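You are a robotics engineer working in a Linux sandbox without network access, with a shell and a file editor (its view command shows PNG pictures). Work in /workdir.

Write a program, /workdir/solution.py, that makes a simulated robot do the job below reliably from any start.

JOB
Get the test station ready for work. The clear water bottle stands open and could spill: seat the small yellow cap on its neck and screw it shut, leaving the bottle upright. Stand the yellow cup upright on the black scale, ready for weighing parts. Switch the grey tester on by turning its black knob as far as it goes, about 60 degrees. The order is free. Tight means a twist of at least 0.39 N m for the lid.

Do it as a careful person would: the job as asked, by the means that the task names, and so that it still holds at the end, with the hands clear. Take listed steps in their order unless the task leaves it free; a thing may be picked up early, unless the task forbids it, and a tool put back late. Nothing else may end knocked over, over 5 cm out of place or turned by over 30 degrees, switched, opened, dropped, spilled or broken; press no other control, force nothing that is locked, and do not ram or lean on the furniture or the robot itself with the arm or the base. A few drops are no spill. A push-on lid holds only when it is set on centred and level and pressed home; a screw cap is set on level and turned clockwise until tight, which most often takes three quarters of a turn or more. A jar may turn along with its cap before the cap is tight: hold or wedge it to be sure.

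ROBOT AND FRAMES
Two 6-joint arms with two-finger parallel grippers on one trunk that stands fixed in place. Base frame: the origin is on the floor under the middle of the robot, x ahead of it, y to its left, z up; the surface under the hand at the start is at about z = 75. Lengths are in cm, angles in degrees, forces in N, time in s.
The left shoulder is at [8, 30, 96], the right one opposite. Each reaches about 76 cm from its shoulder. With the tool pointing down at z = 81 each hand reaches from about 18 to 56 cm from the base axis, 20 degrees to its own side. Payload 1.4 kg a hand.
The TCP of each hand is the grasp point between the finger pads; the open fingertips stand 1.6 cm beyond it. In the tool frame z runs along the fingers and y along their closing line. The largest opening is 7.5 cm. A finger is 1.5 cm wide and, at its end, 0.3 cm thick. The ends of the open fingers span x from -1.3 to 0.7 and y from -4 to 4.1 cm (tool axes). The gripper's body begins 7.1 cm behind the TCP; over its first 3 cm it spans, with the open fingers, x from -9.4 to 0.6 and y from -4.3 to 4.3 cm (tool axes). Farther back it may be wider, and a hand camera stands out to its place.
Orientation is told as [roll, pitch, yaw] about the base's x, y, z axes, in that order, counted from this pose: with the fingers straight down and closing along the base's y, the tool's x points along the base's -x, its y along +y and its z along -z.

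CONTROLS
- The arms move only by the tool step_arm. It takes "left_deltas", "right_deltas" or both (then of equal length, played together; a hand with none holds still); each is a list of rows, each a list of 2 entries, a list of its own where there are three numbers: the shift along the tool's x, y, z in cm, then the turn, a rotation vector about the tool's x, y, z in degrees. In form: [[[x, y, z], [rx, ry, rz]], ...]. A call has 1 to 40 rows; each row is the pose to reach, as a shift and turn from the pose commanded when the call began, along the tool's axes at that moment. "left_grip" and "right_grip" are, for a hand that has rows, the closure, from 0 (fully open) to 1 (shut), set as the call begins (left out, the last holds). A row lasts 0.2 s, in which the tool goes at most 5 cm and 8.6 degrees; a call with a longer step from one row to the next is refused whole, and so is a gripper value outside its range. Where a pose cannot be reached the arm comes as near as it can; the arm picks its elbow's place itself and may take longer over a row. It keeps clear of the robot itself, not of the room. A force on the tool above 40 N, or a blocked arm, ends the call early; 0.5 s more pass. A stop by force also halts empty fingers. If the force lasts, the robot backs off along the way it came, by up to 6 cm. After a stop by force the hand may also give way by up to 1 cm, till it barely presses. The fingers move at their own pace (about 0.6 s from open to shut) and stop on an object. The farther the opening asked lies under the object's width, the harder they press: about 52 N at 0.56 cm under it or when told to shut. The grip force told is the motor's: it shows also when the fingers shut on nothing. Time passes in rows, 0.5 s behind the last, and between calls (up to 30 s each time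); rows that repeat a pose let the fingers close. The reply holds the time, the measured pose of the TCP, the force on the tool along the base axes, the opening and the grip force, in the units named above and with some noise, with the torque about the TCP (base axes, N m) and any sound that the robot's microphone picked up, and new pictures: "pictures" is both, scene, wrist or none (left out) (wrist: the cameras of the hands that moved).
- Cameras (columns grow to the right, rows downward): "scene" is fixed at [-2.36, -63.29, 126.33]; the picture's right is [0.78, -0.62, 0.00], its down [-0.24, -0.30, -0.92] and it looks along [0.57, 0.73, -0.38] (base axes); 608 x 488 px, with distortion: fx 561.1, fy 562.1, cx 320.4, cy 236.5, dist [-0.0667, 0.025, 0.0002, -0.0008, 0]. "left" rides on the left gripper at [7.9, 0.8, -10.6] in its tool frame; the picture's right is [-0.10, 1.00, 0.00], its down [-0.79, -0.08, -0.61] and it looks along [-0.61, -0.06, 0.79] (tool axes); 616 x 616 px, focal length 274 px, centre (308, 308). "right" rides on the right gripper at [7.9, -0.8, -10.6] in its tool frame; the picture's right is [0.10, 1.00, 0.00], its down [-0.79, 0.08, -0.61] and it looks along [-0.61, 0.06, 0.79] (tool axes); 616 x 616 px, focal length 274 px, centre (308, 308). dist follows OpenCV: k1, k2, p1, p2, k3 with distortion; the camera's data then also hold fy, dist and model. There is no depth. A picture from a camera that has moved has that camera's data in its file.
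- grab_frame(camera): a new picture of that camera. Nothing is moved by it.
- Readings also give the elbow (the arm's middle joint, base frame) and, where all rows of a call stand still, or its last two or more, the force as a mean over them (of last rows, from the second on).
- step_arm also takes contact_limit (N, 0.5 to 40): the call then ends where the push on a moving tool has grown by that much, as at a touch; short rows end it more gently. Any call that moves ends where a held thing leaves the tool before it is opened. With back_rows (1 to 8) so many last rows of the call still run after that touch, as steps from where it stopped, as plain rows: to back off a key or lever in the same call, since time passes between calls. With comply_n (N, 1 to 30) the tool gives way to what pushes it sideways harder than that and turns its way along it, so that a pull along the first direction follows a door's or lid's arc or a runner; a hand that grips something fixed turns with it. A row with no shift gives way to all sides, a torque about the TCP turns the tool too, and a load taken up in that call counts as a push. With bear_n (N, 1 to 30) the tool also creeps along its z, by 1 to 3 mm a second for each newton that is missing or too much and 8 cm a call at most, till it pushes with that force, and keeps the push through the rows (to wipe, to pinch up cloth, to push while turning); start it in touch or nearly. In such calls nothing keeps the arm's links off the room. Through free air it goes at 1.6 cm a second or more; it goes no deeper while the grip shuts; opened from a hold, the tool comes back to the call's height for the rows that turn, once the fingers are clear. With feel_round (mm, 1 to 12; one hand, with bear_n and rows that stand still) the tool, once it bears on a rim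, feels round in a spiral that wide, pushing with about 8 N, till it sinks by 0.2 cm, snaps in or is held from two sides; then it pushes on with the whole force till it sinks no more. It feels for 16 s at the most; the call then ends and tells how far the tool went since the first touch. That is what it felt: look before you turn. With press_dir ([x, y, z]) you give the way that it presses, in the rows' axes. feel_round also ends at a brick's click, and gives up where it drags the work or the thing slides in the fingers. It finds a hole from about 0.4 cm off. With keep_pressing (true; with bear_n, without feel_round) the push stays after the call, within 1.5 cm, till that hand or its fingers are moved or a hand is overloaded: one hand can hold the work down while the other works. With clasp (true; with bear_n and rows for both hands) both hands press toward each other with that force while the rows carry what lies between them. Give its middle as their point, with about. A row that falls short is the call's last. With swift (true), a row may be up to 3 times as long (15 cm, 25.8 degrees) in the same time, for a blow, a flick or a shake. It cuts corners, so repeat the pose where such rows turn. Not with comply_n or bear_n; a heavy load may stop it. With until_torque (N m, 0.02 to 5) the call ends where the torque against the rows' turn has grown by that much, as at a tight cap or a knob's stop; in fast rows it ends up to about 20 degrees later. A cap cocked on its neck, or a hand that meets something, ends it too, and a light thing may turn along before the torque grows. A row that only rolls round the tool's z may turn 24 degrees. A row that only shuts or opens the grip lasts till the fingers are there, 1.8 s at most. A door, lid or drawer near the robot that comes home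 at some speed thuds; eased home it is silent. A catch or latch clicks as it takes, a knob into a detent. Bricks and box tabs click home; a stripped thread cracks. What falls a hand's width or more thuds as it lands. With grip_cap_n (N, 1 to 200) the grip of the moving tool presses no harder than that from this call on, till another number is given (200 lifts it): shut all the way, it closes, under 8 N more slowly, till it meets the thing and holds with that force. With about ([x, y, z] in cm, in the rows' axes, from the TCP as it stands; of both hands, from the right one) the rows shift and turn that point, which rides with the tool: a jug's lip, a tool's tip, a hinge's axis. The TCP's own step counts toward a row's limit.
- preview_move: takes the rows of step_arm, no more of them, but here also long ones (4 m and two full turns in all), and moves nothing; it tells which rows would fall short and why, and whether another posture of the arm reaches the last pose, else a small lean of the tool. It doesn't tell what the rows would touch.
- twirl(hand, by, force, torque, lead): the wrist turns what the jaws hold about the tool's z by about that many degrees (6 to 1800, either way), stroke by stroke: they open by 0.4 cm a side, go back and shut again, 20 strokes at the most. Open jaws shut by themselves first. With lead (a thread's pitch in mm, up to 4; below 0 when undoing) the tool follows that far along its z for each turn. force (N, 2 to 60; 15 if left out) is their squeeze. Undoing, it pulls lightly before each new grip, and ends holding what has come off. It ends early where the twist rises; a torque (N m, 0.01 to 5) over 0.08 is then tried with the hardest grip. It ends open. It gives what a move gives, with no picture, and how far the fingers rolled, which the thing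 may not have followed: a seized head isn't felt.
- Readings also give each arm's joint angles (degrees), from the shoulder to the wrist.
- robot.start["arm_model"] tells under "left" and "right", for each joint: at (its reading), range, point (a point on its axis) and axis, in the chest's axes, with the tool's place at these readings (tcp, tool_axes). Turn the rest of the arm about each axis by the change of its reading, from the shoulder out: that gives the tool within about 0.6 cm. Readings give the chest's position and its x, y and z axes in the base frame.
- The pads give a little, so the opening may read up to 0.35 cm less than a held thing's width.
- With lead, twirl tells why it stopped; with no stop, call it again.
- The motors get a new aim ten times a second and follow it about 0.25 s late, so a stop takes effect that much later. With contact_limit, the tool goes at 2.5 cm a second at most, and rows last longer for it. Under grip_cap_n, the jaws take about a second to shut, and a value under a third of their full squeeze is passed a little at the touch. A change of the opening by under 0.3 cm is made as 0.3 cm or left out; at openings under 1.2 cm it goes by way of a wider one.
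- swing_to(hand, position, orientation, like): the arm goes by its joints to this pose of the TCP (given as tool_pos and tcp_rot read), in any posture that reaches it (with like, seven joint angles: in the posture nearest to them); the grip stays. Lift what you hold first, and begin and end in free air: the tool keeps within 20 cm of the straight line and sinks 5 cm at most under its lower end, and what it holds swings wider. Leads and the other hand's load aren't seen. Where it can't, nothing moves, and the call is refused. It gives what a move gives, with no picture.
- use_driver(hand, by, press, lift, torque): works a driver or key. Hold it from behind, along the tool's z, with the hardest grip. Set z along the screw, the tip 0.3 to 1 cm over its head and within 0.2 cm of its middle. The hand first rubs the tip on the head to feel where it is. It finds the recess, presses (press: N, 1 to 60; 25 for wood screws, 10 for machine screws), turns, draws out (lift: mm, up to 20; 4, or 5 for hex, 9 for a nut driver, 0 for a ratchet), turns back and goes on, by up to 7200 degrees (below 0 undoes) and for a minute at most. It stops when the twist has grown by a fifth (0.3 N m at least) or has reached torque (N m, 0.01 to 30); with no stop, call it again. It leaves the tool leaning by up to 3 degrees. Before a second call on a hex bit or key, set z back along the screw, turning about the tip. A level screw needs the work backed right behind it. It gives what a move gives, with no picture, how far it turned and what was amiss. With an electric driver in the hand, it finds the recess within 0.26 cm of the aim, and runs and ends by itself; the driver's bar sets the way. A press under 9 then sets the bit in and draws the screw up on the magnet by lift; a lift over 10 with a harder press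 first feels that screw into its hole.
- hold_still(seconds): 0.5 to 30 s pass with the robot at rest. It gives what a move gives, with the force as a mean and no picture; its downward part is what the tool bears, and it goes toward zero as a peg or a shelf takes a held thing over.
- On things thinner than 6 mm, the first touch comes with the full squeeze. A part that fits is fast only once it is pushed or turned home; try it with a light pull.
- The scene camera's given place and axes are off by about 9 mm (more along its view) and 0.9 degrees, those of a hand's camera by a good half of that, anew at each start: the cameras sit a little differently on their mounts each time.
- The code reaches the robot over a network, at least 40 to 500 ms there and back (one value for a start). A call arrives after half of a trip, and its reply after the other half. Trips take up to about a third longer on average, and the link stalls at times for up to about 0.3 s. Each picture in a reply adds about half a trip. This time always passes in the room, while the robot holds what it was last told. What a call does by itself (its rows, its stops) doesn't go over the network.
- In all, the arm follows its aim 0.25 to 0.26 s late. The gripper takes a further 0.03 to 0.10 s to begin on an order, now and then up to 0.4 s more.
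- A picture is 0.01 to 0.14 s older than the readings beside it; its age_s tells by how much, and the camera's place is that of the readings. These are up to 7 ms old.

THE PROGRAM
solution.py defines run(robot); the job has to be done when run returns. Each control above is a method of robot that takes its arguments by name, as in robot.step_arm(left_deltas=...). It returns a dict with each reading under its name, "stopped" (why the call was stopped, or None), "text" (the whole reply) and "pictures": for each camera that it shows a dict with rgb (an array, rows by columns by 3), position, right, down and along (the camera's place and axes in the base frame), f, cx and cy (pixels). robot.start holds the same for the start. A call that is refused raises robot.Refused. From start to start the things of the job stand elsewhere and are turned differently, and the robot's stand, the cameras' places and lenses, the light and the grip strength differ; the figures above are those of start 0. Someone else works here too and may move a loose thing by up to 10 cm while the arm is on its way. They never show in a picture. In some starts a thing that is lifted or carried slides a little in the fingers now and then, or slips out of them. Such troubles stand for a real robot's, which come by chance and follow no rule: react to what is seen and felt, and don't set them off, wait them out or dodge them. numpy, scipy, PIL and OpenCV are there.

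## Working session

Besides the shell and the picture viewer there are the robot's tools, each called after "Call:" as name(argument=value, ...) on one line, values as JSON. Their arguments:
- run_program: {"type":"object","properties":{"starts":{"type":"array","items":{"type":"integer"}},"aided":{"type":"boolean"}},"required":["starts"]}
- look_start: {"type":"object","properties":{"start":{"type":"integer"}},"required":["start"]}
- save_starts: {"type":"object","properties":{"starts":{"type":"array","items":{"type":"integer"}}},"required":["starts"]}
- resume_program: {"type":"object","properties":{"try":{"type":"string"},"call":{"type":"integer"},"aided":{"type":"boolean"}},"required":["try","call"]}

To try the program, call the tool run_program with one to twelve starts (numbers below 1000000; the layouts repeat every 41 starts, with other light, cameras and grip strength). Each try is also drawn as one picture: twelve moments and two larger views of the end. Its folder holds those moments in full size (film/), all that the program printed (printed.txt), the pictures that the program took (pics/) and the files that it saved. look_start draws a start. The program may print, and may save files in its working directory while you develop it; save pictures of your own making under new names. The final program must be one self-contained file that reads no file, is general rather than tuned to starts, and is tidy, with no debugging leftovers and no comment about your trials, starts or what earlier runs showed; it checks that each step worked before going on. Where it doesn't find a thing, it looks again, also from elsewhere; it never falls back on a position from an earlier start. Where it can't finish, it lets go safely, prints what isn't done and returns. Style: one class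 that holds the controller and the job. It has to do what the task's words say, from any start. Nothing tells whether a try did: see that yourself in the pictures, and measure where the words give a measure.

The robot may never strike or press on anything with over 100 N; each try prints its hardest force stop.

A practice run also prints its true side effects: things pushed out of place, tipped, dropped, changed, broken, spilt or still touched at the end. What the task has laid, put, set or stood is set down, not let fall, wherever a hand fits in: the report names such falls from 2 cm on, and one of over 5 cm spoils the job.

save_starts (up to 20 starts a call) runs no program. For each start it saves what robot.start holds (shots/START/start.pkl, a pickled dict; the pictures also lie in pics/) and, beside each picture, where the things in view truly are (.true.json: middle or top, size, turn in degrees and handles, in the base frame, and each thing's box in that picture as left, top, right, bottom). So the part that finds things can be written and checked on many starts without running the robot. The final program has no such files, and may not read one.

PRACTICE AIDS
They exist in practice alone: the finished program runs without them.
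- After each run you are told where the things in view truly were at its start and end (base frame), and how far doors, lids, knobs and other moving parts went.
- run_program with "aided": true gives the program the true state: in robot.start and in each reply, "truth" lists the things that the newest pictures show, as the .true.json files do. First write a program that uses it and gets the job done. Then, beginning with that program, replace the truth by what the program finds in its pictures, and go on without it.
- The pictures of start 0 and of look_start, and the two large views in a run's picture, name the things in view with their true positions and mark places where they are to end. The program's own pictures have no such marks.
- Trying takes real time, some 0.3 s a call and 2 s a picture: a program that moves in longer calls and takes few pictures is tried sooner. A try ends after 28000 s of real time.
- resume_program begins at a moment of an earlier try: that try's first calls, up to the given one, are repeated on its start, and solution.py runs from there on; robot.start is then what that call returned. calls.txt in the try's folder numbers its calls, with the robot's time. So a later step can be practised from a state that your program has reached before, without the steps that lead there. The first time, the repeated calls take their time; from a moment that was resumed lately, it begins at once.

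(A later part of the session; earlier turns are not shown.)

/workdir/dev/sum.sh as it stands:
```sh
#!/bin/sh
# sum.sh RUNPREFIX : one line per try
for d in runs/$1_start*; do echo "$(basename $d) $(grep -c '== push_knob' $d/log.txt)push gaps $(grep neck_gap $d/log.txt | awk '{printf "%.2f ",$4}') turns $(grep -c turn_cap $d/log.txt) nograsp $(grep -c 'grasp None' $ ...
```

Call:
run_program(starts=[51001,51013,51025,51037,51049,51061,51073,51085,51097,51109,51121,51133], aided=true)

```text
start 51001: the program ran to its end; ended at 401 s after 174 calls; force stops 0; side effects: none; picture: runs/042_start51001/film.png
truly, at the start (base frame, cm): plastic cup middle [31.8, -17.8, 80.0], turned -47.0 degrees; bench scale pan top [62.8, -30.3, 76.8], turned -135.0 degrees; tester power knob middle [74.2, -13.7, 79.0], turned to 0.0 degrees (shut 0.0, open 60.0); water bottle middle [42.1, 1.4, 85.6], turned 30.0 degrees; test switch lever middle [42.5, -28.2, 75.3], turned to -0.0 degrees (shut 0.0, open 16.0); test switch middle [43.5, -27.3, 75.3], turned -135.0 degrees; bench scale tare button middle [51.5, -26.8, 76.9], slid to -0.0 (shut 0.0, open 0.2); batch card middle [33.9, -39.6, 75.1], turned -131.0 degrees; marker pen middle [49.5, -39.6, 75.9], turned -50.0 degrees; rubber stamp middle [43.8, -46.7, 78.9], turned -125.0 degrees; switch wire middle [52.9, -16.5, 75.1]; switch wire middle [54.2, -17.8, 75.1]; bench scale middle [61.5, -29.0, 75.9], turned -135.0 degrees; ink pad middle [25.3, -49.6, 75.8], turned -135.0 degrees; sponge middle [38.2, -56.6, 76.6]; lid middle [62.9, 13.4, 75.6], turned -135.0 degrees
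truly, at the end (base frame, cm): plastic cup middle [63.7, -29.9, 81.8], turned -80.0 degrees; bench scale pan top [62.8, -30.3, 76.8], turned -135.0 degrees; tester power knob middle [74.2, -13.7, 79.0], turned to 60.0 degrees (shut 0.0, open 60.0); water bottle middle [42.4, 1.7, 85.6], turned 27.0 degrees; batch card middle [33.9, -39.6, 75.1], turned -131.0 degrees; ink pad middle [25.3, -49.6, 75.8], turned -135.0 degrees; rubber stamp middle [43.8, -46.7, 78.9], turned -125.0 degrees; test switch lever middle [42.5, -28.2, 75.3], turned to -0.0 degrees (shut 0.0, open 16.0); test switch middle [43.5, -27.3, 75.3], turned -135.0 degrees; sponge middle [38.2, -56.6, 76.6]; marker pen middle [49.5, -39.6, 75.9], turned -50.0 degrees; bench scale tare button middle [51.5, -26.8, 76.9], slid to -0.0 (shut 0.0, open 0.2); pliers middle [24.0, -61.1, 75.8], turned -40.0 degrees; lid middle [42.4, 1.7, 96.0], turned -9.0 degrees; switch wire middle [52.9, -16.5, 75.1]; switch wire middle [54.2, -17.8, 75.1]
truly, parts that move: tester power knob turns from 0 (shut) to 60 (open) degrees: 0 at the start, 0 to 60 on the way, 60 at the end; test switch lever turns from 0 (shut) to 16 (open) degrees: -0 at the start, -0 to -0 on the way, -0 at the end; bench scale tare button slides from 0 (shut) to 2 (open) mm: -0 at the start, -0 to -0 on the way, -0 at the end; first switch lever turns from 0 (shut) to 16 (open) degrees: -0 at the start, -0 to -0 on the way, -0 at the end; top bench pedestal drawer slides from 0 (shut) to 455 (open) mm: 0 at the start, 0 to 0 on the way, 0 at the end; tenth switch lever turns from 0 (shut) to 16 (open) degrees: -0 at the start, -0 to -0 on the way, -0 at the end
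The test station is ready.

start 51013: the program ran to its end; ended at 335 s after 174 calls; force stops 0; side effects: none; picture: runs/042_start51013/film.png
truly, at the start (base frame, cm): plastic cup middle [37.8, -12.2, 80.0], turned -3.0 degrees; bench scale pan top [62.8, -23.2, 76.8], turned -135.0 degrees; tester power knob middle [74.2, -6.6, 79.0], turned to 0.0 degrees (shut 0.0, open 60.0); water bottle middle [49.3, 3.7, 85.6], turned -56.0 degrees; batch card middle [33.9, -32.5, 75.1], turned -131.0 degrees; rubber stamp middle [43.8, -39.6, 78.9], turned -125.0 degrees; test switch lever middle [42.5, -21.2, 75.3], turned to -0.0 degrees (shut 0.0, open 16.0); marker pen middle [49.5, -32.5, 75.9], turned -50.0 degrees; test switch middle [43.5, -20.2, 75.3], turned -135.0 degrees; sponge middle [38.2, -49.5, 76.6]; ink pad middle [25.3, -42.6, 75.8], turned -135.0 degrees; bench scale middle [61.5, -21.9, 75.9], turned -135.0 degrees; switch wire middle [54.2, -10.7, 75.1]; switch wire middle [52.9, -9.4, 75.1]; lid middle [62.9, 20.5, 75.6], turned -135.0 degrees; parts bin middle [61.9, -53.4, 81.2], turned -135.0 degrees
truly, at the end (base frame, cm): plastic cup middle [63.8, -23.1, 81.8], turned -23.0 degrees; bench scale pan top [62.8, -23.2, 76.8], turned -135.0 degrees; tester power knob middle [74.2, -6.6, 79.0], turned to 60.0 degrees (shut 0.0, open 60.0); water bottle middle [49.4, 3.8, 85.6], turned -60.0 degrees; ink pad middle [25.3, -42.6, 75.8], turned -135.0 degrees; batch card middle [33.9, -32.5, 75.1], turned -131.0 degrees; rubber stamp middle [43.8, -39.6, 78.9], turned -125.0 degrees; sponge middle [38.2, -49.5, 76.6]; pliers middle [24.0, -54.0, 75.8], turned -40.0 degrees; marker pen middle [49.5, -32.5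, 75.9], turned -50.0 degrees; test switch lever middle [42.5, -21.2, 75.3], turned to -0.0 degrees (shut 0.0, open 16.0); test switch middle [43.5, -20.2, 75.3], turned -135.0 degrees; bench scale tare button middle [51.5, -19.7, 76.9], slid to -0.0 (shut 0.0, open 0.2); lid middle [49.4, 3.8, 96.0], turned -57.0 degrees; parts bin middle [49.1, -66.1, 81.2], turned -135.0 degrees; parts bin middle [61.9, -53.4, 81.2], turned -135.0 degrees
truly, parts that move: tester power knob turns from 0 (shut) to 60 (open) degrees: 0 at the start, 0 to 60 on the way, 60 at the end; test switch lever turns from 0 (shut) to 16 (open) degrees: -0 at the start, -0 to -0 on the way, -0 at the end; bench scale tare button slides from 0 (shut) to 2 (open) mm: -0 at the start, -0 to -0 on the way, -0 at the end; tenth switch lever turns from 0 (shut) to 16 (open) degrees: -0 at the start, -0 to -0 on the way, -0 at the end; first switch lever turns from 0 (shut) to 16 (open) degrees: -0 at the start, -0 to -0 on the way, -0 at the end
The test station is ready.

start 51025: the program ran to its end; ended at 380 s after 179 calls; force stops 0; side effects: none; picture: runs/042_start51025/film.png
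truly, at the start (base frame, cm): plastic cup middle [35.0, -14.8, 80.0], turned -62.0 degrees; bench scale pan top [62.8, -23.2, 76.8], turned -135.0 degrees; tester power knob middle [74.2, -6.6, 79.0], turned to 0.0 degrees (shut 0.0, open 60.0); water bottle middle [52.6, 18.4, 85.6], turned 88.0 degrees; batch card middle [33.9, -32.5, 75.1], turned -131.0 degrees; rubber stamp middle [43.8, -39.6, 78.9], turned -125.0 degrees; test switch lever middle [42.5, -21.2, 75.3], turned to -0.0 degrees (shut 0.0, open 16.0); marker pen middle [49.5, -32.5, 75.9], turned -50.0 degrees; test switch middle [43.5, -20.2, 75.3], turned -135.0 degrees; bench scale tare button middle [51.5, -19.7, 76.9], slid to -0.0 (shut 0.0, open 0.2); sponge middle [38.2, -49.5, 76.6]; ink pad middle [25.3, -42.6, 75.8], turned -135.0 degrees; bench scale middle [61.5, -21.9, 75.9], turned -135.0 degrees; switch wire middle [54.2, -10.7, 75.1]; lid middle [62.9, 20.5, 75.6], turned -135.0 degrees; switch wire middle [52.9, -9.4, 75.1]
truly, at the end (base frame, cm): plastic cup middle [63.6, -23.1, 81.8], turned -87.0 degrees; bench scale pan top [62.8, -23.2, 76.8], turned -135.0 degrees; tester power knob middle [74.2, -6.6, 79.0], turned to 60.0 degrees (shut 0.0, open 60.0); water bottle middle [52.7, 18.4, 85.6], turned 87.0 degrees; ink pad middle [25.3, -42.6, 75.8], turned -135.0 degrees; batch card middle [33.9, -32.5, 75.1], turned -131.0 degrees; rubber stamp middle [43.8, -39.6, 78.9], turned -125.0 degrees; sponge middle [38.2, -49.5, 76.6]; lid middle [52.7, 18.4, 96.0], turned 12.0 degrees; pliers middle [24.0, -54.0, 75.8], turned -40.0 degrees; marker pen middle [49.5, -32.5, 75.9], turned -50.0 degrees; test switch lever middle [42.5, -21.2, 75.3], turned to -0.0 degrees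 (shut 0.0, open 16.0); test switch middle [43.5, -20.2, 75.3], turned -135.0 degrees; bench scale tare button middle [51.5, -19.7, 76.9], slid to -0.0 (shut 0.0, open 0.2); parts bin middle [49.1, -66.1, 81.2], turned -135.0 degrees; parts bin middle [61.9, -53.4, 81.2], turned -135.0 degrees
truly, parts that move: tester power knob turns from 0 (shut) to 60 (open) degrees: 0 at the start, 0 to 60 on the way, 60 at the end; test switch lever turns from 0 (shut) to 16 (open) degrees: -0 at the start, -0 to -0 on the way, -0 at the end; bench scale tare button slides from 0 (shut) to 2 (open) mm: -0 at the start, -0 to -0 on the way, -0 at the end; tenth switch lever turns from 0 (shut) to 16 (open) degrees: -0 at the start, -0 to -0 on the way, -0 at the end; first switch lever turns from 0 (shut) to 16 (open) degrees: -0 at the start, -0 to -0 on the way, -0 at the end
The test station is ready.

start 51037: the program ran to its end; ended at 448 s after 191 calls; force stops 1, the hardest at 40 N; side effects: none; picture: runs/042_start51037/film.png
truly, at the start (base frame, cm): plastic cup middle [47.5, -13.1, 80.0], turned 123.0 degrees; bench scale pan top [75.8, -17.0, 76.8], turned -90.0 degrees; tester power knob middle [72.1, 2.8, 79.0], turned to 0.0 degrees (shut 0.0, open 60.0); water bottle middle [35.4, -12.0, 85.6], turned 145.0 degrees; switch wire middle [43.6, 32.3, 75.1]; first switch lever middle [40.0, 37.1, 75.3], turned to -0.0 degrees (shut 0.0, open 16.0); micro switch middle [40.0, 38.5, 75.3], turned -90.0 degrees; tenth switch lever middle [46.1, 36.9, 75.3], turned to -0.0 degrees (shut 0.0, open 16.0); micro switch middle [46.1, 38.2, 75.4], turned -91.0 degrees; lid middle [45.0, 14.0, 75.6], turned -90.0 degrees; test switch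 middle [60.0, -28.5, 75.3], turned -90.0 degrees; switch wire middle [43.2, 50.3, 75.1]; switch wire middle [47.0, 49.4, 75.2]; switch wire middle [45.8, 50.7, 75.3]; black wire middle [62.4, 26.1, 75.3]; ferrite core middle [63.1, 34.0, 75.7], turned -87.0 degrees
truly, at the end (base frame, cm): plastic cup middle [76.1, -16.6, 81.8], turned 17.0 degrees; bench scale pan top [75.8, -17.0, 76.8], turned -90.0 degrees; tester power knob middle [72.1, 2.8, 79.0], turned to 60.0 degrees (shut 0.0, open 60.0); water bottle middle [35.5, -12.1, 85.6], turned 144.0 degrees; lid middle [35.5, -12.1, 96.0], turned 73.0 degrees; switch wire middle [43.6, 32.3, 75.1]; test switch middle [60.0, -28.5, 75.3], turned -90.0 degrees; batch card middle [62.0, -44.0, 75.1], turned -86.0 degrees
truly, parts that move: tester power knob turns from 0 (shut) to 60 (open) degrees: 0 at the start, 0 to 60 on the way, 60 at the end; first switch lever turns from 0 (shut) to 16 (open) degrees: -0 at the start, -0 to -0 on the way, -0 at the end; tenth switch lever turns from 0 (shut) to 16 (open) degrees: -0 at the start, -0 to -0 on the way, -0 at the end; bench scale tare button slides from 0 (shut) to 2 (open) mm: -0 at the start, -0 to -0 on the way, -0 at the end; test switch lever turns from 0 (shut) to 16 (open) degrees: -0 at the start, -0 to -0 on the way, -0 at the end; fourteenth switch lever turns from 0 (shut) to 16 (open) degrees: -0 at the start, -0 to -0 on the way, -0 at the end
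Trouble: the right arm was stopped: stopped in row 7 (right hand): the held thing left the tool; the commanded pose is now the measured one.
Trouble: the cup has slipped out of the fingers.
The test station is ready.

start 51049: the program ran to its end; ended at 378 s after 173 calls; force stops 0; side effects: none; picture: runs/042_start51049/film.png
truly, at the start (base frame, cm): plastic cup middle [41.6, -6.4, 80.0], turned -162.0 degrees; bench scale pan top [59.3, -26.7, 76.8], turned -135.0 degrees; tester power knob middle [70.7, -10.1, 79.0], turned to 0.0 degrees (shut 0.0, open 60.0); water bottle middle [56.4, 6.3, 85.6], turned -48.0 degrees; test switch lever middle [39.0, -24.7, 75.3], turned to -0.0 degrees (shut 0.0, open 16.0); test switch middle [39.9, -23.7, 75.3], turned -135.0 degrees; marker pen middle [46.0, -36.1, 75.9], turned -50.0 degrees; bench scale tare button middle [48.0, -23.3, 76.9], slid to -0.0 (shut 0.0, open 0.2); rubber stamp middle [40.3, -43.1, 78.9], turned -125.0 degrees; batch card middle [30.4, -36.1, 75.1], turned -131.0 degrees; bench scale middle [58.0, -25.5, 75.9], turned -135.0 degrees; switch wire middle [50.7, -14.2, 75.1]; switch wire middle [49.4, -12.9, 75.1]; sponge middle [34.6, -53.0, 76.6]; ink pad middle [21.8, -46.1, 75.8], turned -135.0 degrees; switch wire middle [71.4, 30.9, 75.1]
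truly, at the end (base frame, cm): plastic cup middle [60.3, -26.6, 81.8], turned 172.0 degrees; bench scale pan top [59.3, -26.7, 76.8], turned -135.0 degrees; tester power knob middle [70.7, -10.1, 79.0], turned to 60.0 degrees (shut 0.0, open 60.0); water bottle middle [56.5, 6.3, 85.6], turned -47.0 degrees; rubber stamp middle [40.3, -43.1, 78.9], turned -125.0 degrees; batch card middle [30.4, -36.1, 75.1], turned -131.0 degrees; ink pad middle [21.8, -46.1, 75.8], turned -135.0 degrees; sponge middle [34.6, -53.0, 76.6]; marker pen middle [46.0, -36.1, 75.9], turned -50.0 degrees; test switch lever middle [39.0, -24.7, 75.3], turned to -0.0 degrees (shut 0.0, open 16.0); test switch middle [39.9, -23.7, 75.3], turned -135.0 degrees; pliers middle [20.4, -57.6, 75.8], turned -40.0 degrees; bench scale tare button middle [48.0, -23.3, 76.9], slid to -0.0 (shut 0.0, open 0.2); bench scale middle [58.0, -25.5, 75.9], turned -135.0 degrees; lid middle [56.5, 6.3, 96.0], turned 46.0 degrees; parts bin middle [58.3, -56.9, 81.2], turned -135.0 degrees
truly, parts that move: tester power knob turns from 0 (shut) to 60 (open) degrees: 0 at the start, 0 to 60 on the way, 60 at the end; test switch lever turns from 0 (shut) to 16 (open) degrees: -0 at the start, -0 to -0 on the way, -0 at the end; bench scale tare button slides from 0 (shut) to 2 (open) mm: -0 at the start, -0 to -0 on the way, -0 at the end; first switch lever turns from 0 (shut) to 16 (open) degrees: -0 at the start, -0 to -0 on the way, -0 at the end
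The test station is ready.

start 51061: the program ran to its end; ended at 355 s after 179 calls; force stops 0; side effects: none; picture: runs/042_start51061/film.png
truly, at the start (base frame, cm): plastic cup middle [26.0, -12.7, 80.0], turned -69.0 degrees; bench scale pan top [59.3, -26.7, 76.8], turned -135.0 degrees; tester power knob middle [70.7, -10.1, 79.0], turned to 0.0 degrees (shut 0.0, open 60.0); water bottle middle [50.7, 24.0, 85.6], turned -68.0 degrees; test switch lever middle [39.0, -24.7, 75.3], turned to -0.0 degrees (shut 0.0, open 16.0); test switch middle [39.9, -23.7, 75.3], turned -135.0 degrees; marker pen middle [46.0, -36.1, 75.9], turned -50.0 degrees; bench scale tare button middle [48.0, -23.3, 76.9], slid to -0.0 (shut 0.0, open 0.2); rubber stamp middle [40.3, -43.1, 78.9], turned -125.0 degrees; batch card middle [30.4, -36.1, 75.1], turned -131.0 degrees; bench scale middle [58.0, -25.5, 75.9], turned -135.0 degrees; switch wire middle [50.7, -14.2, 75.1]; switch wire middle [49.4, -12.9, 75.1]; sponge middle [34.6, -53.0, 76.6]; ink pad middle [21.8, -46.1, 75.8], turned -135.0 degrees; lid middle [59.4, 17.0, 75.6], turned -135.0 degrees
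truly, at the end (base frame, cm): plastic cup middle [59.7, -26.7, 81.8], turned -111.0 degrees; bench scale pan top [59.3, -26.7, 76.8], turned -135.0 degrees; tester power knob middle [70.7, -10.1, 79.0], turned to 60.0 degrees (shut 0.0, open 60.0); water bottle middle [50.9, 23.9, 85.6], turned -69.0 degrees; lid middle [50.9, 23.9, 96.0], turned -97.0 degrees; rubber stamp middle [40.3, -43.1, 78.9], turned -125.0 degrees; batch card middle [30.4, -36.1, 75.1], turned -131.0 degrees; ink pad middle [21.8, -46.1, 75.8], turned -135.0 degrees; sponge middle [34.6, -53.0, 76.6]; marker pen middle [46.0, -36.1, 75.9], turned -50.0 degrees; test switch lever middle [39.0, -24.7, 75.3], turned to -0.0 degrees (shut 0.0, open 16.0); test switch middle [39.9, -23.7, 75.3], turned -135.0 degrees; bench scale tare button middle [48.0, -23.3, 76.9], slid to -0.0 (shut 0.0, open 0.2); pliers middle [20.4, -57.6, 75.8], turned -40.0 degrees; bench scale middle [58.0, -25.5, 75.9], turned -135.0 degrees; switch wire middle [50.7, -14.2, 75.1]
truly, parts that move: tester power knob turns from 0 (shut) to 60 (open) degrees: 0 at the start, 0 to 60 on the way, 60 at the end; test switch lever turns from 0 (shut) to 16 (open) degrees: -0 at the start, -0 to -0 on the way, -0 at the end; bench scale tare button slides from 0 (shut) to 2 (open) mm: -0 at the start, -0 to -0 on the way, -0 at the end; tenth switch lever turns from 0 (shut) to 16 (open) degrees: -0 at the start, -0 to -0 on the way, -0 at the end; first switch lever turns from 0 (shut) to 16 (open) degrees: -0 at the start, -0 to -0 on the way, -0 at the end
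Trouble: the cup has been moved.
The test station is ready.

start 51073: the program ran to its end; ended at 368 s after 178 calls; force stops 0; side effects: none; picture: runs/042_start51073/film.png
truly, at the start (base frame, cm): plastic cup middle [33.6, -3.2, 80.0], turned -34.0 degrees; bench scale pan top [62.8, -23.2, 76.8], turned -135.0 degrees; tester power knob middle [74.2, -6.6, 79.0], turned to 0.0 degrees (shut 0.0, open 60.0); water bottle middle [53.1, 2.8, 85.6], turned 2.0 degrees; batch card middle [33.9, -32.5, 75.1], turned -131.0 degrees; rubber stamp middle [43.8, -39.6, 78.9], turned -125.0 degrees; test switch lever middle [42.5, -21.2, 75.3], turned to -0.0 degrees (shut 0.0, open 16.0); marker pen middle [49.5, -32.5, 75.9], turned -50.0 degrees; test switch middle [43.5, -20.2, 75.3], turned -135.0 degrees; bench scale tare button middle [51.5, -19.7, 76.9], slid to -0.0 (shut 0.0, open 0.2); sponge middle [38.2, -49.5, 76.6]; ink pad middle [25.3, -42.6, 75.8], turned -135.0 degrees; bench scale middle [61.5, -21.9, 75.9], turned -135.0 degrees; switch wire middle [54.2, -10.7, 75.1]; switch wire middle [52.9, -9.4, 75.1]; lid middle [62.9, 20.5, 75.6], turned -135.0 degrees
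truly, at the end (base frame, cm): plastic cup middle [63.8, -23.3, 81.8], turned -74.0 degrees; bench scale pan top [62.8, -23.2, 76.8], turned -135.0 degrees; tester power knob middle [74.2, -6.6, 79.0], turned to 60.0 degrees (shut 0.0, open 60.0); water bottle middle [53.3, 3.0, 85.6], turned 0.0 degrees; ink pad middle [25.3, -42.6, 75.8], turned -135.0 degrees; batch card middle [33.9, -32.5, 75.1], turned -131.0 degrees; rubber stamp middle [43.8, -39.6, 78.9], turned -125.0 degrees; sponge middle [38.2, -49.5, 76.6]; pliers middle [24.0, -54.0, 75.8], turned -40.0 degrees; marker pen middle [49.5, -32.5, 75.9], turned -50.0 degrees; test switch lever middle [42.5, -21.2, 75.3], turned to -0.0 degrees (shut 0.0, open 16.0); test switch middle [43.5, -20.2, 75.3], turned -135.0 degrees; bench scale tare button middle [51.5, -19.7, 76.9], slid to -0.0 (shut 0.0, open 0.2); parts bin middle [49.1, -66.1, 81.2], turned -135.0 degrees; lid middle [53.3, 3.0, 96.0], turned -26.0 degrees; parts bin middle [61.9, -53.4, 81.2], turned -135.0 degrees
truly, parts that move: tester power knob turns from 0 (shut) to 60 (open) degrees: 0 at the start, 0 to 60 on the way, 60 at the end; test switch lever turns from 0 (shut) to 16 (open) degrees: -0 at the start, -0 to -0 on the way, -0 at the end; bench scale tare button slides from 0 (shut) to 2 (open) mm: -0 at the start, -0 to -0 on the way, -0 at the end; tenth switch lever turns from 0 (shut) to 16 (open) degrees: -0 at the start, -0 to -0 on the way, -0 at the end; first switch lever turns from 0 (shut) to 16 (open) degrees: -0 at the start, -0 to -0 on the way, -0 at the end
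The test station is ready.

start 51085: the program ran to its end; ended at 339 s after 173 calls; force stops 0; side effects: none; picture: runs/042_start51085/film.png
truly, at the start (base frame, cm): plastic cup middle [30.3, -13.6, 80.0], turned 150.0 degrees; bench scale pan top [62.8, -23.2, 76.8], turned -135.0 degrees; tester power knob middle [74.2, -6.6, 79.0], turned to 0.0 degrees (shut 0.0, open 60.0); water bottle middle [43.3, 7.6, 85.6], turned -8.0 degrees; batch card middle [33.9, -32.5, 75.1], turned -131.0 degrees; rubber stamp middle [43.8, -39.6, 78.9], turned -125.0 degrees; test switch lever middle [42.5, -21.2, 75.3], turned to -0.0 degrees (shut 0.0, open 16.0); marker pen middle [49.5, -32.5, 75.9], turned -50.0 degrees; test switch middle [43.5, -20.2, 75.3], turned -135.0 degrees; bench scale tare button middle [51.5, -19.7, 76.9], slid to -0.0 (shut 0.0, open 0.2); sponge middle [38.2, -49.5, 76.6]; ink pad middle [25.3, -42.6, 75.8], turned -135.0 degrees; bench scale middle [61.5, -21.9, 75.9], turned -135.0 degrees; switch wire middle [54.2, -10.7, 75.1]; switch wire middle [52.9, -9.4, 75.1]; lid middle [62.9, 20.5, 75.6], turned -135.0 degrees
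truly, at the end (base frame, cm): plastic cup middle [63.4, -23.2, 81.8], turned 115.0 degrees; bench scale pan top [62.8, -23.2, 76.8], turned -135.0 degrees; tester power knob middle [74.2, -6.6, 79.0], turned to 60.0 degrees (shut 0.0, open 60.0); water bottle middle [43.5, 7.7, 85.6], turned -9.0 degrees; ink pad middle [25.3, -42.6, 75.8], turned -135.0 degrees; batch card middle [33.9, -32.5, 75.1], turned -131.0 degrees; rubber stamp middle [43.8, -39.6, 78.9], turned -125.0 degrees; sponge middle [38.2, -49.5, 76.6]; pliers middle [24.0, -54.0, 75.8], turned -40.0 degrees; lid middle [43.5, 7.7, 96.0], turned -5.0 degrees; marker pen middle [49.5, -32.5, 75.9], turned -50.0 degrees; test switch lever middle [42.5, -21.2, 75.3], turned to -0.0 degrees (shut 0.0, open 16.0); test switch middle [43.5, -20.2, 75.3], turned -135.0 degrees; bench scale tare button middle [51.5, -19.7, 76.9], slid to -0.0 (shut 0.0, open 0.2); parts bin middle [49.1, -66.1, 81.2], turned -135.0 degrees; parts bin middle [61.9, -53.4, 81.2], turned -135.0 degrees
truly, parts that move: tester power knob turns from 0 (shut) to 60 (open) degrees: 0 at the start, 0 to 60 on the way, 60 at the end; test switch lever turns from 0 (shut) to 16 (open) degrees: -0 at the start, -0 to -0 on the way, -0 at the end; bench scale tare button slides from 0 (shut) to 2 (open) mm: -0 at the start, -0 to -0 on the way, -0 at the end; tenth switch lever turns from 0 (shut) to 16 (open) degrees: -0 at the start, -0 to -0 on the way, -0 at the end; first switch lever turns from 0 (shut) to 16 (open) degrees: -0 at the start, -0 to -0 on the way, -0 at the end
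The test station is ready.

start 51097: the program ran to its end; ended at 320 s after 168 calls; force stops 0; side effects: none; picture: runs/042_start51097/film.png
truly, at the start (base frame, cm): plastic cup middle [43.2, -3.6, 80.0], turned 76.0 degrees; bench scale pan top [59.3, -26.7, 76.8], turned -135.0 degrees; tester power knob middle [70.7, -10.1, 79.0], turned to 0.0 degrees (shut 0.0, open 60.0); water bottle middle [52.3, 7.6, 85.6], turned -50.0 degrees; test switch lever middle [39.0, -24.7, 75.3], turned to -0.0 degrees (shut 0.0, open 16.0); test switch middle [39.9, -23.7, 75.3], turned -135.0 degrees; marker pen middle [46.0, -36.1, 75.9], turned -50.0 degrees; bench scale tare button middle [48.0, -23.3, 76.9], slid to -0.0 (shut 0.0, open 0.2); rubber stamp middle [40.3, -43.1, 78.9], turned -125.0 degrees; batch card middle [30.4, -36.1, 75.1], turned -131.0 degrees; bench scale middle [58.0, -25.5, 75.9], turned -135.0 degrees; switch wire middle [50.7, -14.2, 75.1]; switch wire middle [49.4, -12.9, 75.1]; sponge middle [34.6, -53.0, 76.6]; lid middle [59.4, 17.0, 75.6], turned -135.0 degrees; ink pad middle [21.8, -46.1, 75.8], turned -135.0 degrees
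truly, at the end (base frame, cm): plastic cup middle [60.2, -26.7, 81.8], turned 59.0 degrees; bench scale pan top [59.3, -26.7, 76.8], turned -135.0 degrees; tester power knob middle [70.7, -10.1, 79.0], turned to 60.0 degrees (shut 0.0, open 60.0); water bottle middle [52.4, 7.7, 85.6], turned -51.0 degrees; rubber stamp middle [40.3, -43.1, 78.9], turned -125.0 degrees; batch card middle [30.4, -36.1, 75.1], turned -131.0 degrees; ink pad middle [21.8, -46.1, 75.8], turned -135.0 degrees; sponge middle [34.6, -53.0, 76.6]; marker pen middle [46.0, -36.1, 75.9], turned -50.0 degrees; test switch lever middle [39.0, -24.7, 75.3], turned to -0.0 degrees (shut 0.0, open 16.0); test switch middle [39.9, -23.7, 75.3], turned -135.0 degrees; bench scale tare button middle [48.0, -23.3, 76.9], slid to -0.0 (shut 0.0, open 0.2); pliers middle [20.4, -57.6, 75.8], turned -40.0 degrees; lid middle [52.4, 7.7, 96.0], turned 37.0 degrees; bench scale middle [58.0, -25.5, 75.9], turned -135.0 degrees; switch wire middle [50.7, -14.2, 75.1]
truly, parts that move: tester power knob turns from 0 (shut) to 60 (open) degrees: 0 at the start, 0 to 60 on the way, 60 at the end; test switch lever turns from 0 (shut) to 16 (open) degrees: -0 at the start, -0 to -0 on the way, -0 at the end; bench scale tare button slides from 0 (shut) to 2 (open) mm: -0 at the start, -0 to -0 on the way, -0 at the end; tenth switch lever turns from 0 (shut) to 16 (open) degrees: -0 at the start, -0 to -0 on the way, -0 at the end
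The test station is ready.

start 51109: the program ran to its end; ended at 342 s after 177 calls; force stops 0; side effects: none; picture: runs/042_start51109/film.png
truly, at the start (base frame, cm): plastic cup middle [30.2, -16.9, 80.0], turned -149.0 degrees; bench scale pan top [62.8, -23.2, 76.8], turned -135.0 degrees; tester power knob middle [74.2, -6.6, 79.0], turned to 0.0 degrees (shut 0.0, open 60.0); water bottle middle [56.5, 9.7, 85.6], turned -37.0 degrees; batch card middle [33.9, -32.5, 75.1], turned -131.0 degrees; rubber stamp middle [43.8, -39.6, 78.9], turned -125.0 degrees; marker pen middle [49.5, -32.5, 75.9], turned -50.0 degrees; test switch lever middle [42.5, -21.2, 75.3], turned to -0.0 degrees (shut 0.0, open 16.0); test switch middle [43.5, -20.2, 75.3], turned -135.0 degrees; sponge middle [38.2, -49.5, 76.6]; ink pad middle [25.3, -42.6, 75.8], turned -135.0 degrees; bench scale middle [61.5, -21.9, 75.9], turned -135.0 degrees; switch wire middle [54.2, -10.7, 75.1]; switch wire middle [52.9, -9.4, 75.1]; lid middle [62.9, 20.5, 75.6], turned -135.0 degrees; pliers middle [24.0, -54.0, 75.8], turned -40.0 degrees
truly, at the end (base frame, cm): plastic cup middle [63.4, -23.1, 81.8], turned 156.0 degrees; bench scale pan top [62.8, -23.2, 76.8], turned -135.0 degrees; tester power knob middle [74.2, -6.6, 79.0], turned to 60.0 degrees (shut 0.0, open 60.0); water bottle middle [56.6, 9.7, 85.6], turned -39.0 degrees; ink pad middle [25.3, -42.6, 75.8], turned -135.0 degrees; batch card middle [33.9, -32.5, 75.1], turned -131.0 degrees; rubber stamp middle [43.8, -39.6, 78.9], turned -125.0 degrees; sponge middle [38.2, -49.5, 76.6]; pliers middle [24.0, -54.0, 75.8], turned -40.0 degrees; marker pen middle [49.5, -32.5,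 75.9], turned -50.0 degrees; test switch lever middle [42.5, -21.2, 75.3], turned to -0.0 degrees (shut 0.0, open 16.0); test switch middle [43.5, -20.2, 75.3], turned -135.0 degrees; bench scale tare button middle [51.5, -19.7, 76.9], slid to -0.0 (shut 0.0, open 0.2); lid middle [56.6, 9.7, 96.0], turned 33.0 degrees; parts bin middle [49.1, -66.1, 81.2], turned -135.0 degrees; parts bin middle [61.9, -53.4, 81.2], turned -135.0 degrees
truly, parts that move: tester power knob turns from 0 (shut) to 60 (open) degrees: 0 at the start, 0 to 60 on the way, 60 at the end; test switch lever turns from 0 (shut) to 16 (open) degrees: -0 at the start, -0 to -0 on the way, -0 at the end; bench scale tare button slides from 0 (shut) to 2 (open) mm: -0 at the start, -0 to -0 on the way, -0 at the end
The test station is ready.

start 51121: the program ran to its end; ended at 407 s after 176 calls; force stops 0; side effects: none; picture: runs/042_start51121/film.png
truly, at the start (base frame, cm): plastic cup middle [33.9, -20.9, 80.0], turned 48.0 degrees; bench scale pan top [62.8, -23.2, 76.8], turned -135.0 degrees; tester power knob middle [74.2, -6.6, 79.0], turned to 0.0 degrees (shut 0.0, open 60.0); water bottle middle [53.5, 27.8, 85.6], turned -38.0 degrees; batch card middle [33.9, -32.5, 75.1], turned -131.0 degrees; rubber stamp middle [43.8, -39.6, 78.9], turned -125.0 degrees; test switch lever middle [42.5, -21.2, 75.3], turned to -0.0 degrees (shut 0.0, open 16.0); marker pen middle [49.5, -32.5, 75.9], turned -50.0 degrees; test switch middle [43.5, -20.2, 75.3], turned -135.0 degrees; sponge middle [38.2, -49.5, 76.6]; ink pad middle [25.3, -42.6, 75.8], turned -135.0 degrees; bench scale middle [61.5, -21.9, 75.9], turned -135.0 degrees; switch wire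 middle [54.2, -10.7, 75.1]; switch wire middle [52.9, -9.4, 75.1]; lid middle [62.9, 20.5, 75.6], turned -135.0 degrees; parts bin middle [61.9, -53.4, 81.2], turned -135.0 degrees
truly, at the end (base frame, cm): plastic cup middle [63.4, -23.1, 81.8], turned 35.0 degrees; bench scale pan top [62.8, -23.2, 76.8], turned -135.0 degrees; tester power knob middle [74.2, -6.6, 79.0], turned to 60.0 degrees (shut 0.0, open 60.0); water bottle middle [53.5, 27.5, 85.6], turned -39.0 degrees; lid middle [53.5, 27.5, 96.0], turned -102.0 degrees; ink pad middle [25.3, -42.6, 75.8], turned -135.0 degrees; batch card middle [33.9, -32.5, 75.1], turned -131.0 degrees; rubber stamp middle [43.8, -39.6, 78.9], turned -125.0 degrees; sponge middle [38.2, -49.5, 76.6]; pliers middle [24.0, -54.0, 75.8], turned -40.0 degrees; marker pen middle [49.5, -32.5, 75.9], turned -50.0 degrees; test switch lever middle [42.5, -21.2, 75.3], turned to -0.0 degrees (shut 0.0, open 16.0); test switch middle [43.5, -20.2, 75.3], turned -135.0 degrees; bench scale tare button middle [51.5, -19.7, 76.9], slid to -0.0 (shut 0.0, open 0.2); parts bin middle [49.1, -66.1, 81.2], turned -135.0 degrees; parts bin middle [61.9, -53.4, 81.2], turned -135.0 degrees
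truly, parts that move: tester power knob turns from 0 (shut) to 60 (open) degrees: 0 at the start, 0 to 60 on the way, 60 at the end; test switch lever turns from 0 (shut) to 16 (open) degrees: -0 at the start, -0 to -0 on the way, -0 at the end; bench scale tare button slides from 0 (shut) to 2 (open) mm: -0 at the start, -0 to -0 on the way, -0 at the end; tenth switch lever turns from 0 (shut) to 16 (open) degrees: -0 at the start, -0 to -0 on the way, -0 at the end; first switch lever turns from 0 (shut) to 16 (open) degrees: -0 at the start, -0 to -0 on the way, -0 at the end
The test station is ready.

start 51133: the program ran to its end; ended at 332 s after 170 calls; force stops 0; side effects: none; picture: runs/042_start51133/film.png
truly, at the start (base frame, cm): plastic cup middle [31.4, -13.6, 80.0], turned 125.0 degrees; bench scale pan top [62.8, -23.2, 76.8], turned -135.0 degrees; tester power knob middle [74.2, -6.6, 79.0], turned to 0.0 degrees (shut 0.0, open 60.0); water bottle middle [47.8, 7.5, 85.6], turned 8.0 degrees; batch card middle [33.9, -32.5, 75.1], turned -131.0 degrees; rubber stamp middle [43.8, -39.6, 78.9], turned -125.0 degrees; test switch lever middle [42.5, -21.2, 75.3], turned to -0.0 degrees (shut 0.0, open 16.0); marker pen middle [49.5, -32.5, 75.9], turned -50.0 degrees; test switch middle [43.5, -20.2, 75.3], turned -135.0 degrees; bench scale tare button middle [51.5, -19.7, 76.9], slid to -0.0 (shut 0.0, open 0.2); sponge middle [38.2, -49.5, 76.6]; ink pad middle [25.3, -42.6, 75.8], turned -135.0 degrees; bench scale middle [61.5, -21.9, 75.9], turned -135.0 degrees; switch wire middle [54.2, -10.7, 75.1]; switch wire middle [52.9, -9.4, 75.1]; lid middle [62.9, 20.5, 75.6], turned -135.0 degrees
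truly, at the end (base frame, cm): plastic cup middle [63.7, -23.1, 81.8], turned 95.0 degrees; bench scale pan top [62.8, -23.2, 76.8], turned -135.0 degrees; tester power knob middle [74.2, -6.6, 79.0], turned to 60.0 degrees (shut 0.0, open 60.0); water bottle middle [47.9, 7.5, 85.6], turned 7.0 degrees; ink pad middle [25.3, -42.6, 75.8], turned -135.0 degrees; batch card middle [33.9, -32.5, 75.1], turned -131.0 degrees; rubber stamp middle [43.8, -39.6, 78.9], turned -125.0 degrees; sponge middle [38.2, -49.5, 76.6]; pliers middle [24.0, -54.0, 75.8], turned -40.0 degrees; marker pen middle [49.5, -32.5, 75.9], turned -50.0 degrees; test switch lever middle [42.5, -21.2, 75.3], turned to -0.0 degrees (shut 0.0, open 16.0); test switch middle [43.5, -20.2, 75.3], turned -135.0 degrees; lid middle [47.9, 7.5, 96.0], turned -41.0 degrees; bench scale tare button middle [51.5, -19.7, 76.9], slid to -0.0 (shut 0.0, open 0.2); parts bin middle [49.1, -66.1, 81.2], turned -135.0 degrees; parts bin middle [61.9, -53.4, 81.2], turned -135.0 degrees
truly, parts that move: tester power knob turns from 0 (shut) to 60 (open) degrees: 0 at the start, 0 to 60 on the way, 60 at the end; test switch lever turns from 0 (shut) to 16 (open) degrees: -0 at the start, -0 to -0 on the way, -0 at the end; bench scale tare button slides from 0 (shut) to 2 (open) mm: -0 at the start, -0 to -0 on the way, -0 at the end; tenth switch lever turns from 0 (shut) to 16 (open) degrees: -0 at the start, -0 to -0 on the way, -0 at the end
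The test station is ready.
```

```bash
cd /workdir; dev/sum.sh 042 | cut -c5-250; awk '/== weigh_cup/{f=1} /== close_bottle/{f=0} f' runs/042_start51037/log.txt | grep -v " route" | sed 's/miss \(\[[^]]*\]\) \[[^]]*\]/\1/; s/ |.*//' | cut -c1-160 | head -60; grep -n "force on the tool" runs/042_start51037/log.txt | cut -c1-200
```

```text
start51001 1push gaps 0.96 0.48 0.44 0.20  turns 4 nograsp 0 reach 1 veto 0  cpu 18 calls 174
start51013 1push gaps 0.52 0.44 0.24  turns 4 nograsp 0 reach 0 veto 0  cpu 20 calls 174
start51025 1push gaps 0.48 0.44 0.20  turns 4 nograsp 0 reach 0 veto 0  cpu 19 calls 179
start51037 1push gaps 0.48 0.44 0.24  turns 4 nograsp 0 reach 0 veto 0 !! drive the right arm was stopped: stopped in row 7 (right hand): the held thing left the tool; the commanded;!! check_grasp the cup has slipped out of the fingers; cpu 21 ca
start51049 1push gaps 0.48 0.40 0.24  turns 4 nograsp 1 reach 0 veto 0  cpu 19 calls 173
start51061 1push gaps 0.44 0.40 0.20  turns 4 nograsp 0 reach 0 veto 0 EVENT cup moved [26. -12.7 80. ] -> [28.9 -6.1 80. ] tilt 0 calls 41 43;!! take the cup has been moved; cpu 20 calls 179
start51073 1push gaps 0.52 0.40 0.20  turns 4 nograsp 0 reach 0 veto 0  cpu 20 calls 178
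start51085 1push gaps 0.48 0.44 0.16  turns 4 nograsp 0 reach 1 veto 0  cpu 18 calls 173
start51097 1push gaps 0.48 0.44 0.20  turns 4 nograsp 2 reach 0 veto 0  cpu 19 calls 168
start51109 1push gaps 0.44 0.40 0.20  turns 4 nograsp 1 reach 0 veto 0  cpu 18 calls 177
start51121 1push gaps 0.60 0.44 0.24  turns 4 nograsp 0 reach 0 veto 0  cpu 18 calls 176
start51133 1push gaps 0.52 0.36 0.20  turns 4 nograsp 0 reach 0 veto 0  cpu 19 calls 170
== weigh_cup
 plan no arm can take the cup to the 3.5 
    right [0.1 -3.5 10.  0. 68.1 5.1] 52.0
39 110s go l [30.1 38. 104.1 14.7 25.4 -0.5] [0.05 -0.05 0.13] F [0 -2 -2] Tz 0.04 0.01 gap 0.0 
== take right cup [0.08 -3.48 9.98 0.  68.08 5.07] 52.04275984731323
40 112s grip r 4.5 -> 4.49 0.2
41  regain 0.0s None 
42 120s go r [49.7 -16.  92.9 51.8 59.8  4.7] [0.01 0.04 -0.07] F [-8 -1 0] Tz -0.03 0.08 gap 4.49 
43  look r cap[45.2 14. ] scale[0.03 -0.21] cup[0.04 -0.09] tester[0.11 -0.17]
44 125s go r [50.1 -15.3 88.3 51.9 67.9  5.4] [-0.19 -0.01 -0.15] F [0 0 1] Tz -0.03 0.06 gap 4.49 
45 126s go r [50.3 -15.4 88.4 51.6 68.3  4.9] [0.04 -0.07 -0.07] F [-1 0 2] Tz 0.05 0.07 gap 4.49 
46  look r cup[0.03 -0.1 ] scale[0.02 -0.24] cap[0.18 0.02]
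47 131s go r [50.2 -15.3 84.7 52.4 68.  5.4] [-0.17 -0.01 -0.24] F [0 1 3] Tz -0.05 0.04 gap 4.49 
48 132s go r [50.2 -15.3 84.7 52.5 67.9  5.6] [-0.13 -0.02 -0.16] F [-2 0 2] Tz 0.01 0.05 gap 4.49 
49 134s go r [50.3 -15.2 84.9 52.3 68.5  5.1] [0.03 0.02 0.02] F [0 -1 1] Tz -0.01 0.04 gap 4.49 
50 137s grip r 0.0 -> 0.69 27.9
52  regain 0.0s None 
  TEXT 52 ['stopped in row 7 (right hand): the held thing left the tool; the commanded pose is now the measured one']
!! drive the right arm was stopped: stopped in row 7 (right hand): the held thing left the tool; the commanded pose is now the measured one
53  look r cap[0.18 0.02] scale[0.02 -0.23]
   true cup [49.0, -13.4, 80.0] 104.0 0 
!! check_grasp the cup has slipped out of the fingers
== weigh_cup
== search cup
54 147s go r [42. -20.1 103.9 13.5 15.1 -0.7] [0.02 -0.11 -0.08] F [-4 -1 -4] Tz 0.07 -0.03 gap 0.0 
55  look r cup[0.  -0.17] cap[0.18 0.02] bottle[0.01 -0.09] scale[0.01 -0.24] tester[0.1 -0.19]
 plan no arm can take the cup to the 3.3 
    right [0.1 -3.5 10.  0. 68.1 5.1] 80.9
== take right cup [0.08 -3.48 9.98 0.  68.08 5.07] 80.90587354173078
56 151s grip r 4.5 -> 4.46 0.1
57 157s go r [52.2 -15.1 92.8 80.9 59.8  5.2] [-0.06 -0.08 -0.16] F [-5 1 0] Tz -0.03 -0.02 gap 4.46 
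58  look r cup[-0.01 -0.19] tester[0.11 -0.22]
59 162s go r [52.3 -14.1 88.1 81.1 67.9  5.9] [-0.19 -0.02 -0.41] F [-1 0 1] Tz -0.01 -0.03 gap 4.46 
60 163s go r [52.5 -14.  88.4 80.9 68.8  5. ] [0.1  0.06 -0.05] F [0 0 -2] Tz -0.01 0.0 gap 4.46 
61  look r cup[-0.01 -0.19] tester[0.11 -0.22]
62 168s go r [52.3 -14.1 85.  81.1 68.1  5.3] [-0.11 -0.02 0.01] F [0 0 2] Tz -0.01 0.03 gap 4.46 
63 171s grip r 0.0 -> 0.76 27.5
64 174s go r [52.4 -14.1 88.8 81.3 67.9  5.4] [0.05 -0.  -0.13] F [1 0 -2] Tz -0.01 0.0 gap 0.73 
65  look r tester[0.11 -0.21]
   true cup [49.2, -13.6, 84.0] 106.0 1 
65  grasp cup sup [0.91] [0.77] centre [4.78 2.78 1.85] was [4.81 2.66 1.82] true [4.74 2.85 1.88] turn [-4.9 -0.8 -1.2]
== put_down right [0.  1.  2.  3.  4.  5.  6.  8.5 14. 22.5]
 plan the cup can't be set down as i 5.1 
    [75.9 -17.3 76.8] -1.7
67 186s go r [75.7 -20.4 88.2 -1.6 66.9  5.2] [-0.14 0.  -0.96] F [-7 -2 0] Tz 0.05 -0.01 gap 0.69 
68  look r
   true cup [75.5, -17.1, 83.1] 23.0 0 
68  grasp cup sup [1.] [0.77] centre [4.76 2.82 1.91] was [4.78 2.89 1.92] true [5.1 2.8 1.75] turn [2.4 -0.7 1.4]
 plan the cup can't be set down as i 5.1 
    [75.9 -17.3 76.8] -1.7
69 189s go r [75.5 -20.9 88.6 -2.1 67.4  5.1] [-0.19 -0.26 -0.54] F [-2 0 -1] Tz 0.0 0.02 gap 0.69 
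70  look r
   true cup [75.4, -17.3, 83.5] 23.0 0 
70  grasp cup sup [1.] [0.77] centre [4.76 2.82 1.91] was [4.77 2.81 1.91] true [5.2 3.01 1.77] turn [-0.7 -0.5 0.1]
71 193s go r [75.5 -20.5 86.9 -1.4 67.1  5.1] [-0.22 0.04 -0.58] F [-6 0 1] Tz -0.02 -0.02 gap 0.69 
72 194s go r [75.7 -20.6 87.2 -1.8 67.8  5.2] [-0.08 -0.05 -0.25] F [-7 -2 -1] Tz -0.02 -0.01 gap 0.69 
73 196s go r [75.8 -20.4 87.7 -1.8 68.3  5.2] [0.05 0.12 0.2 ] F [1 1 -2] Tz 0.01 0.03 gap 0.69 
74 199s go r [76. -20.5 87.  -1.8 69.4  5.8] [0.29 0.01 1.06] F [-1 1 3] Tz -0.02 0.01 gap 0.69 
== let_go right
75 200s grip r 4.5 -> 4.49 0.1
44:  TEXT 35 ['heard: click', 'stopped in row 8 (left hand): the force on the tool passed its limit at 40 N (the readings are from after the stop); the commanded pose is now the measured one']
45:35 95s go l [71.  3.5 81.3 -21.3 65.3 -84.4] miss [2.41 5.77 -0.65] [7.7 -1.2 1.7] F [0 0 0] Tz 0.05 -0.01 gap 0.0 stopped in row 8 (left hand): the force on the tool passed its limit at 40 N (the 
```

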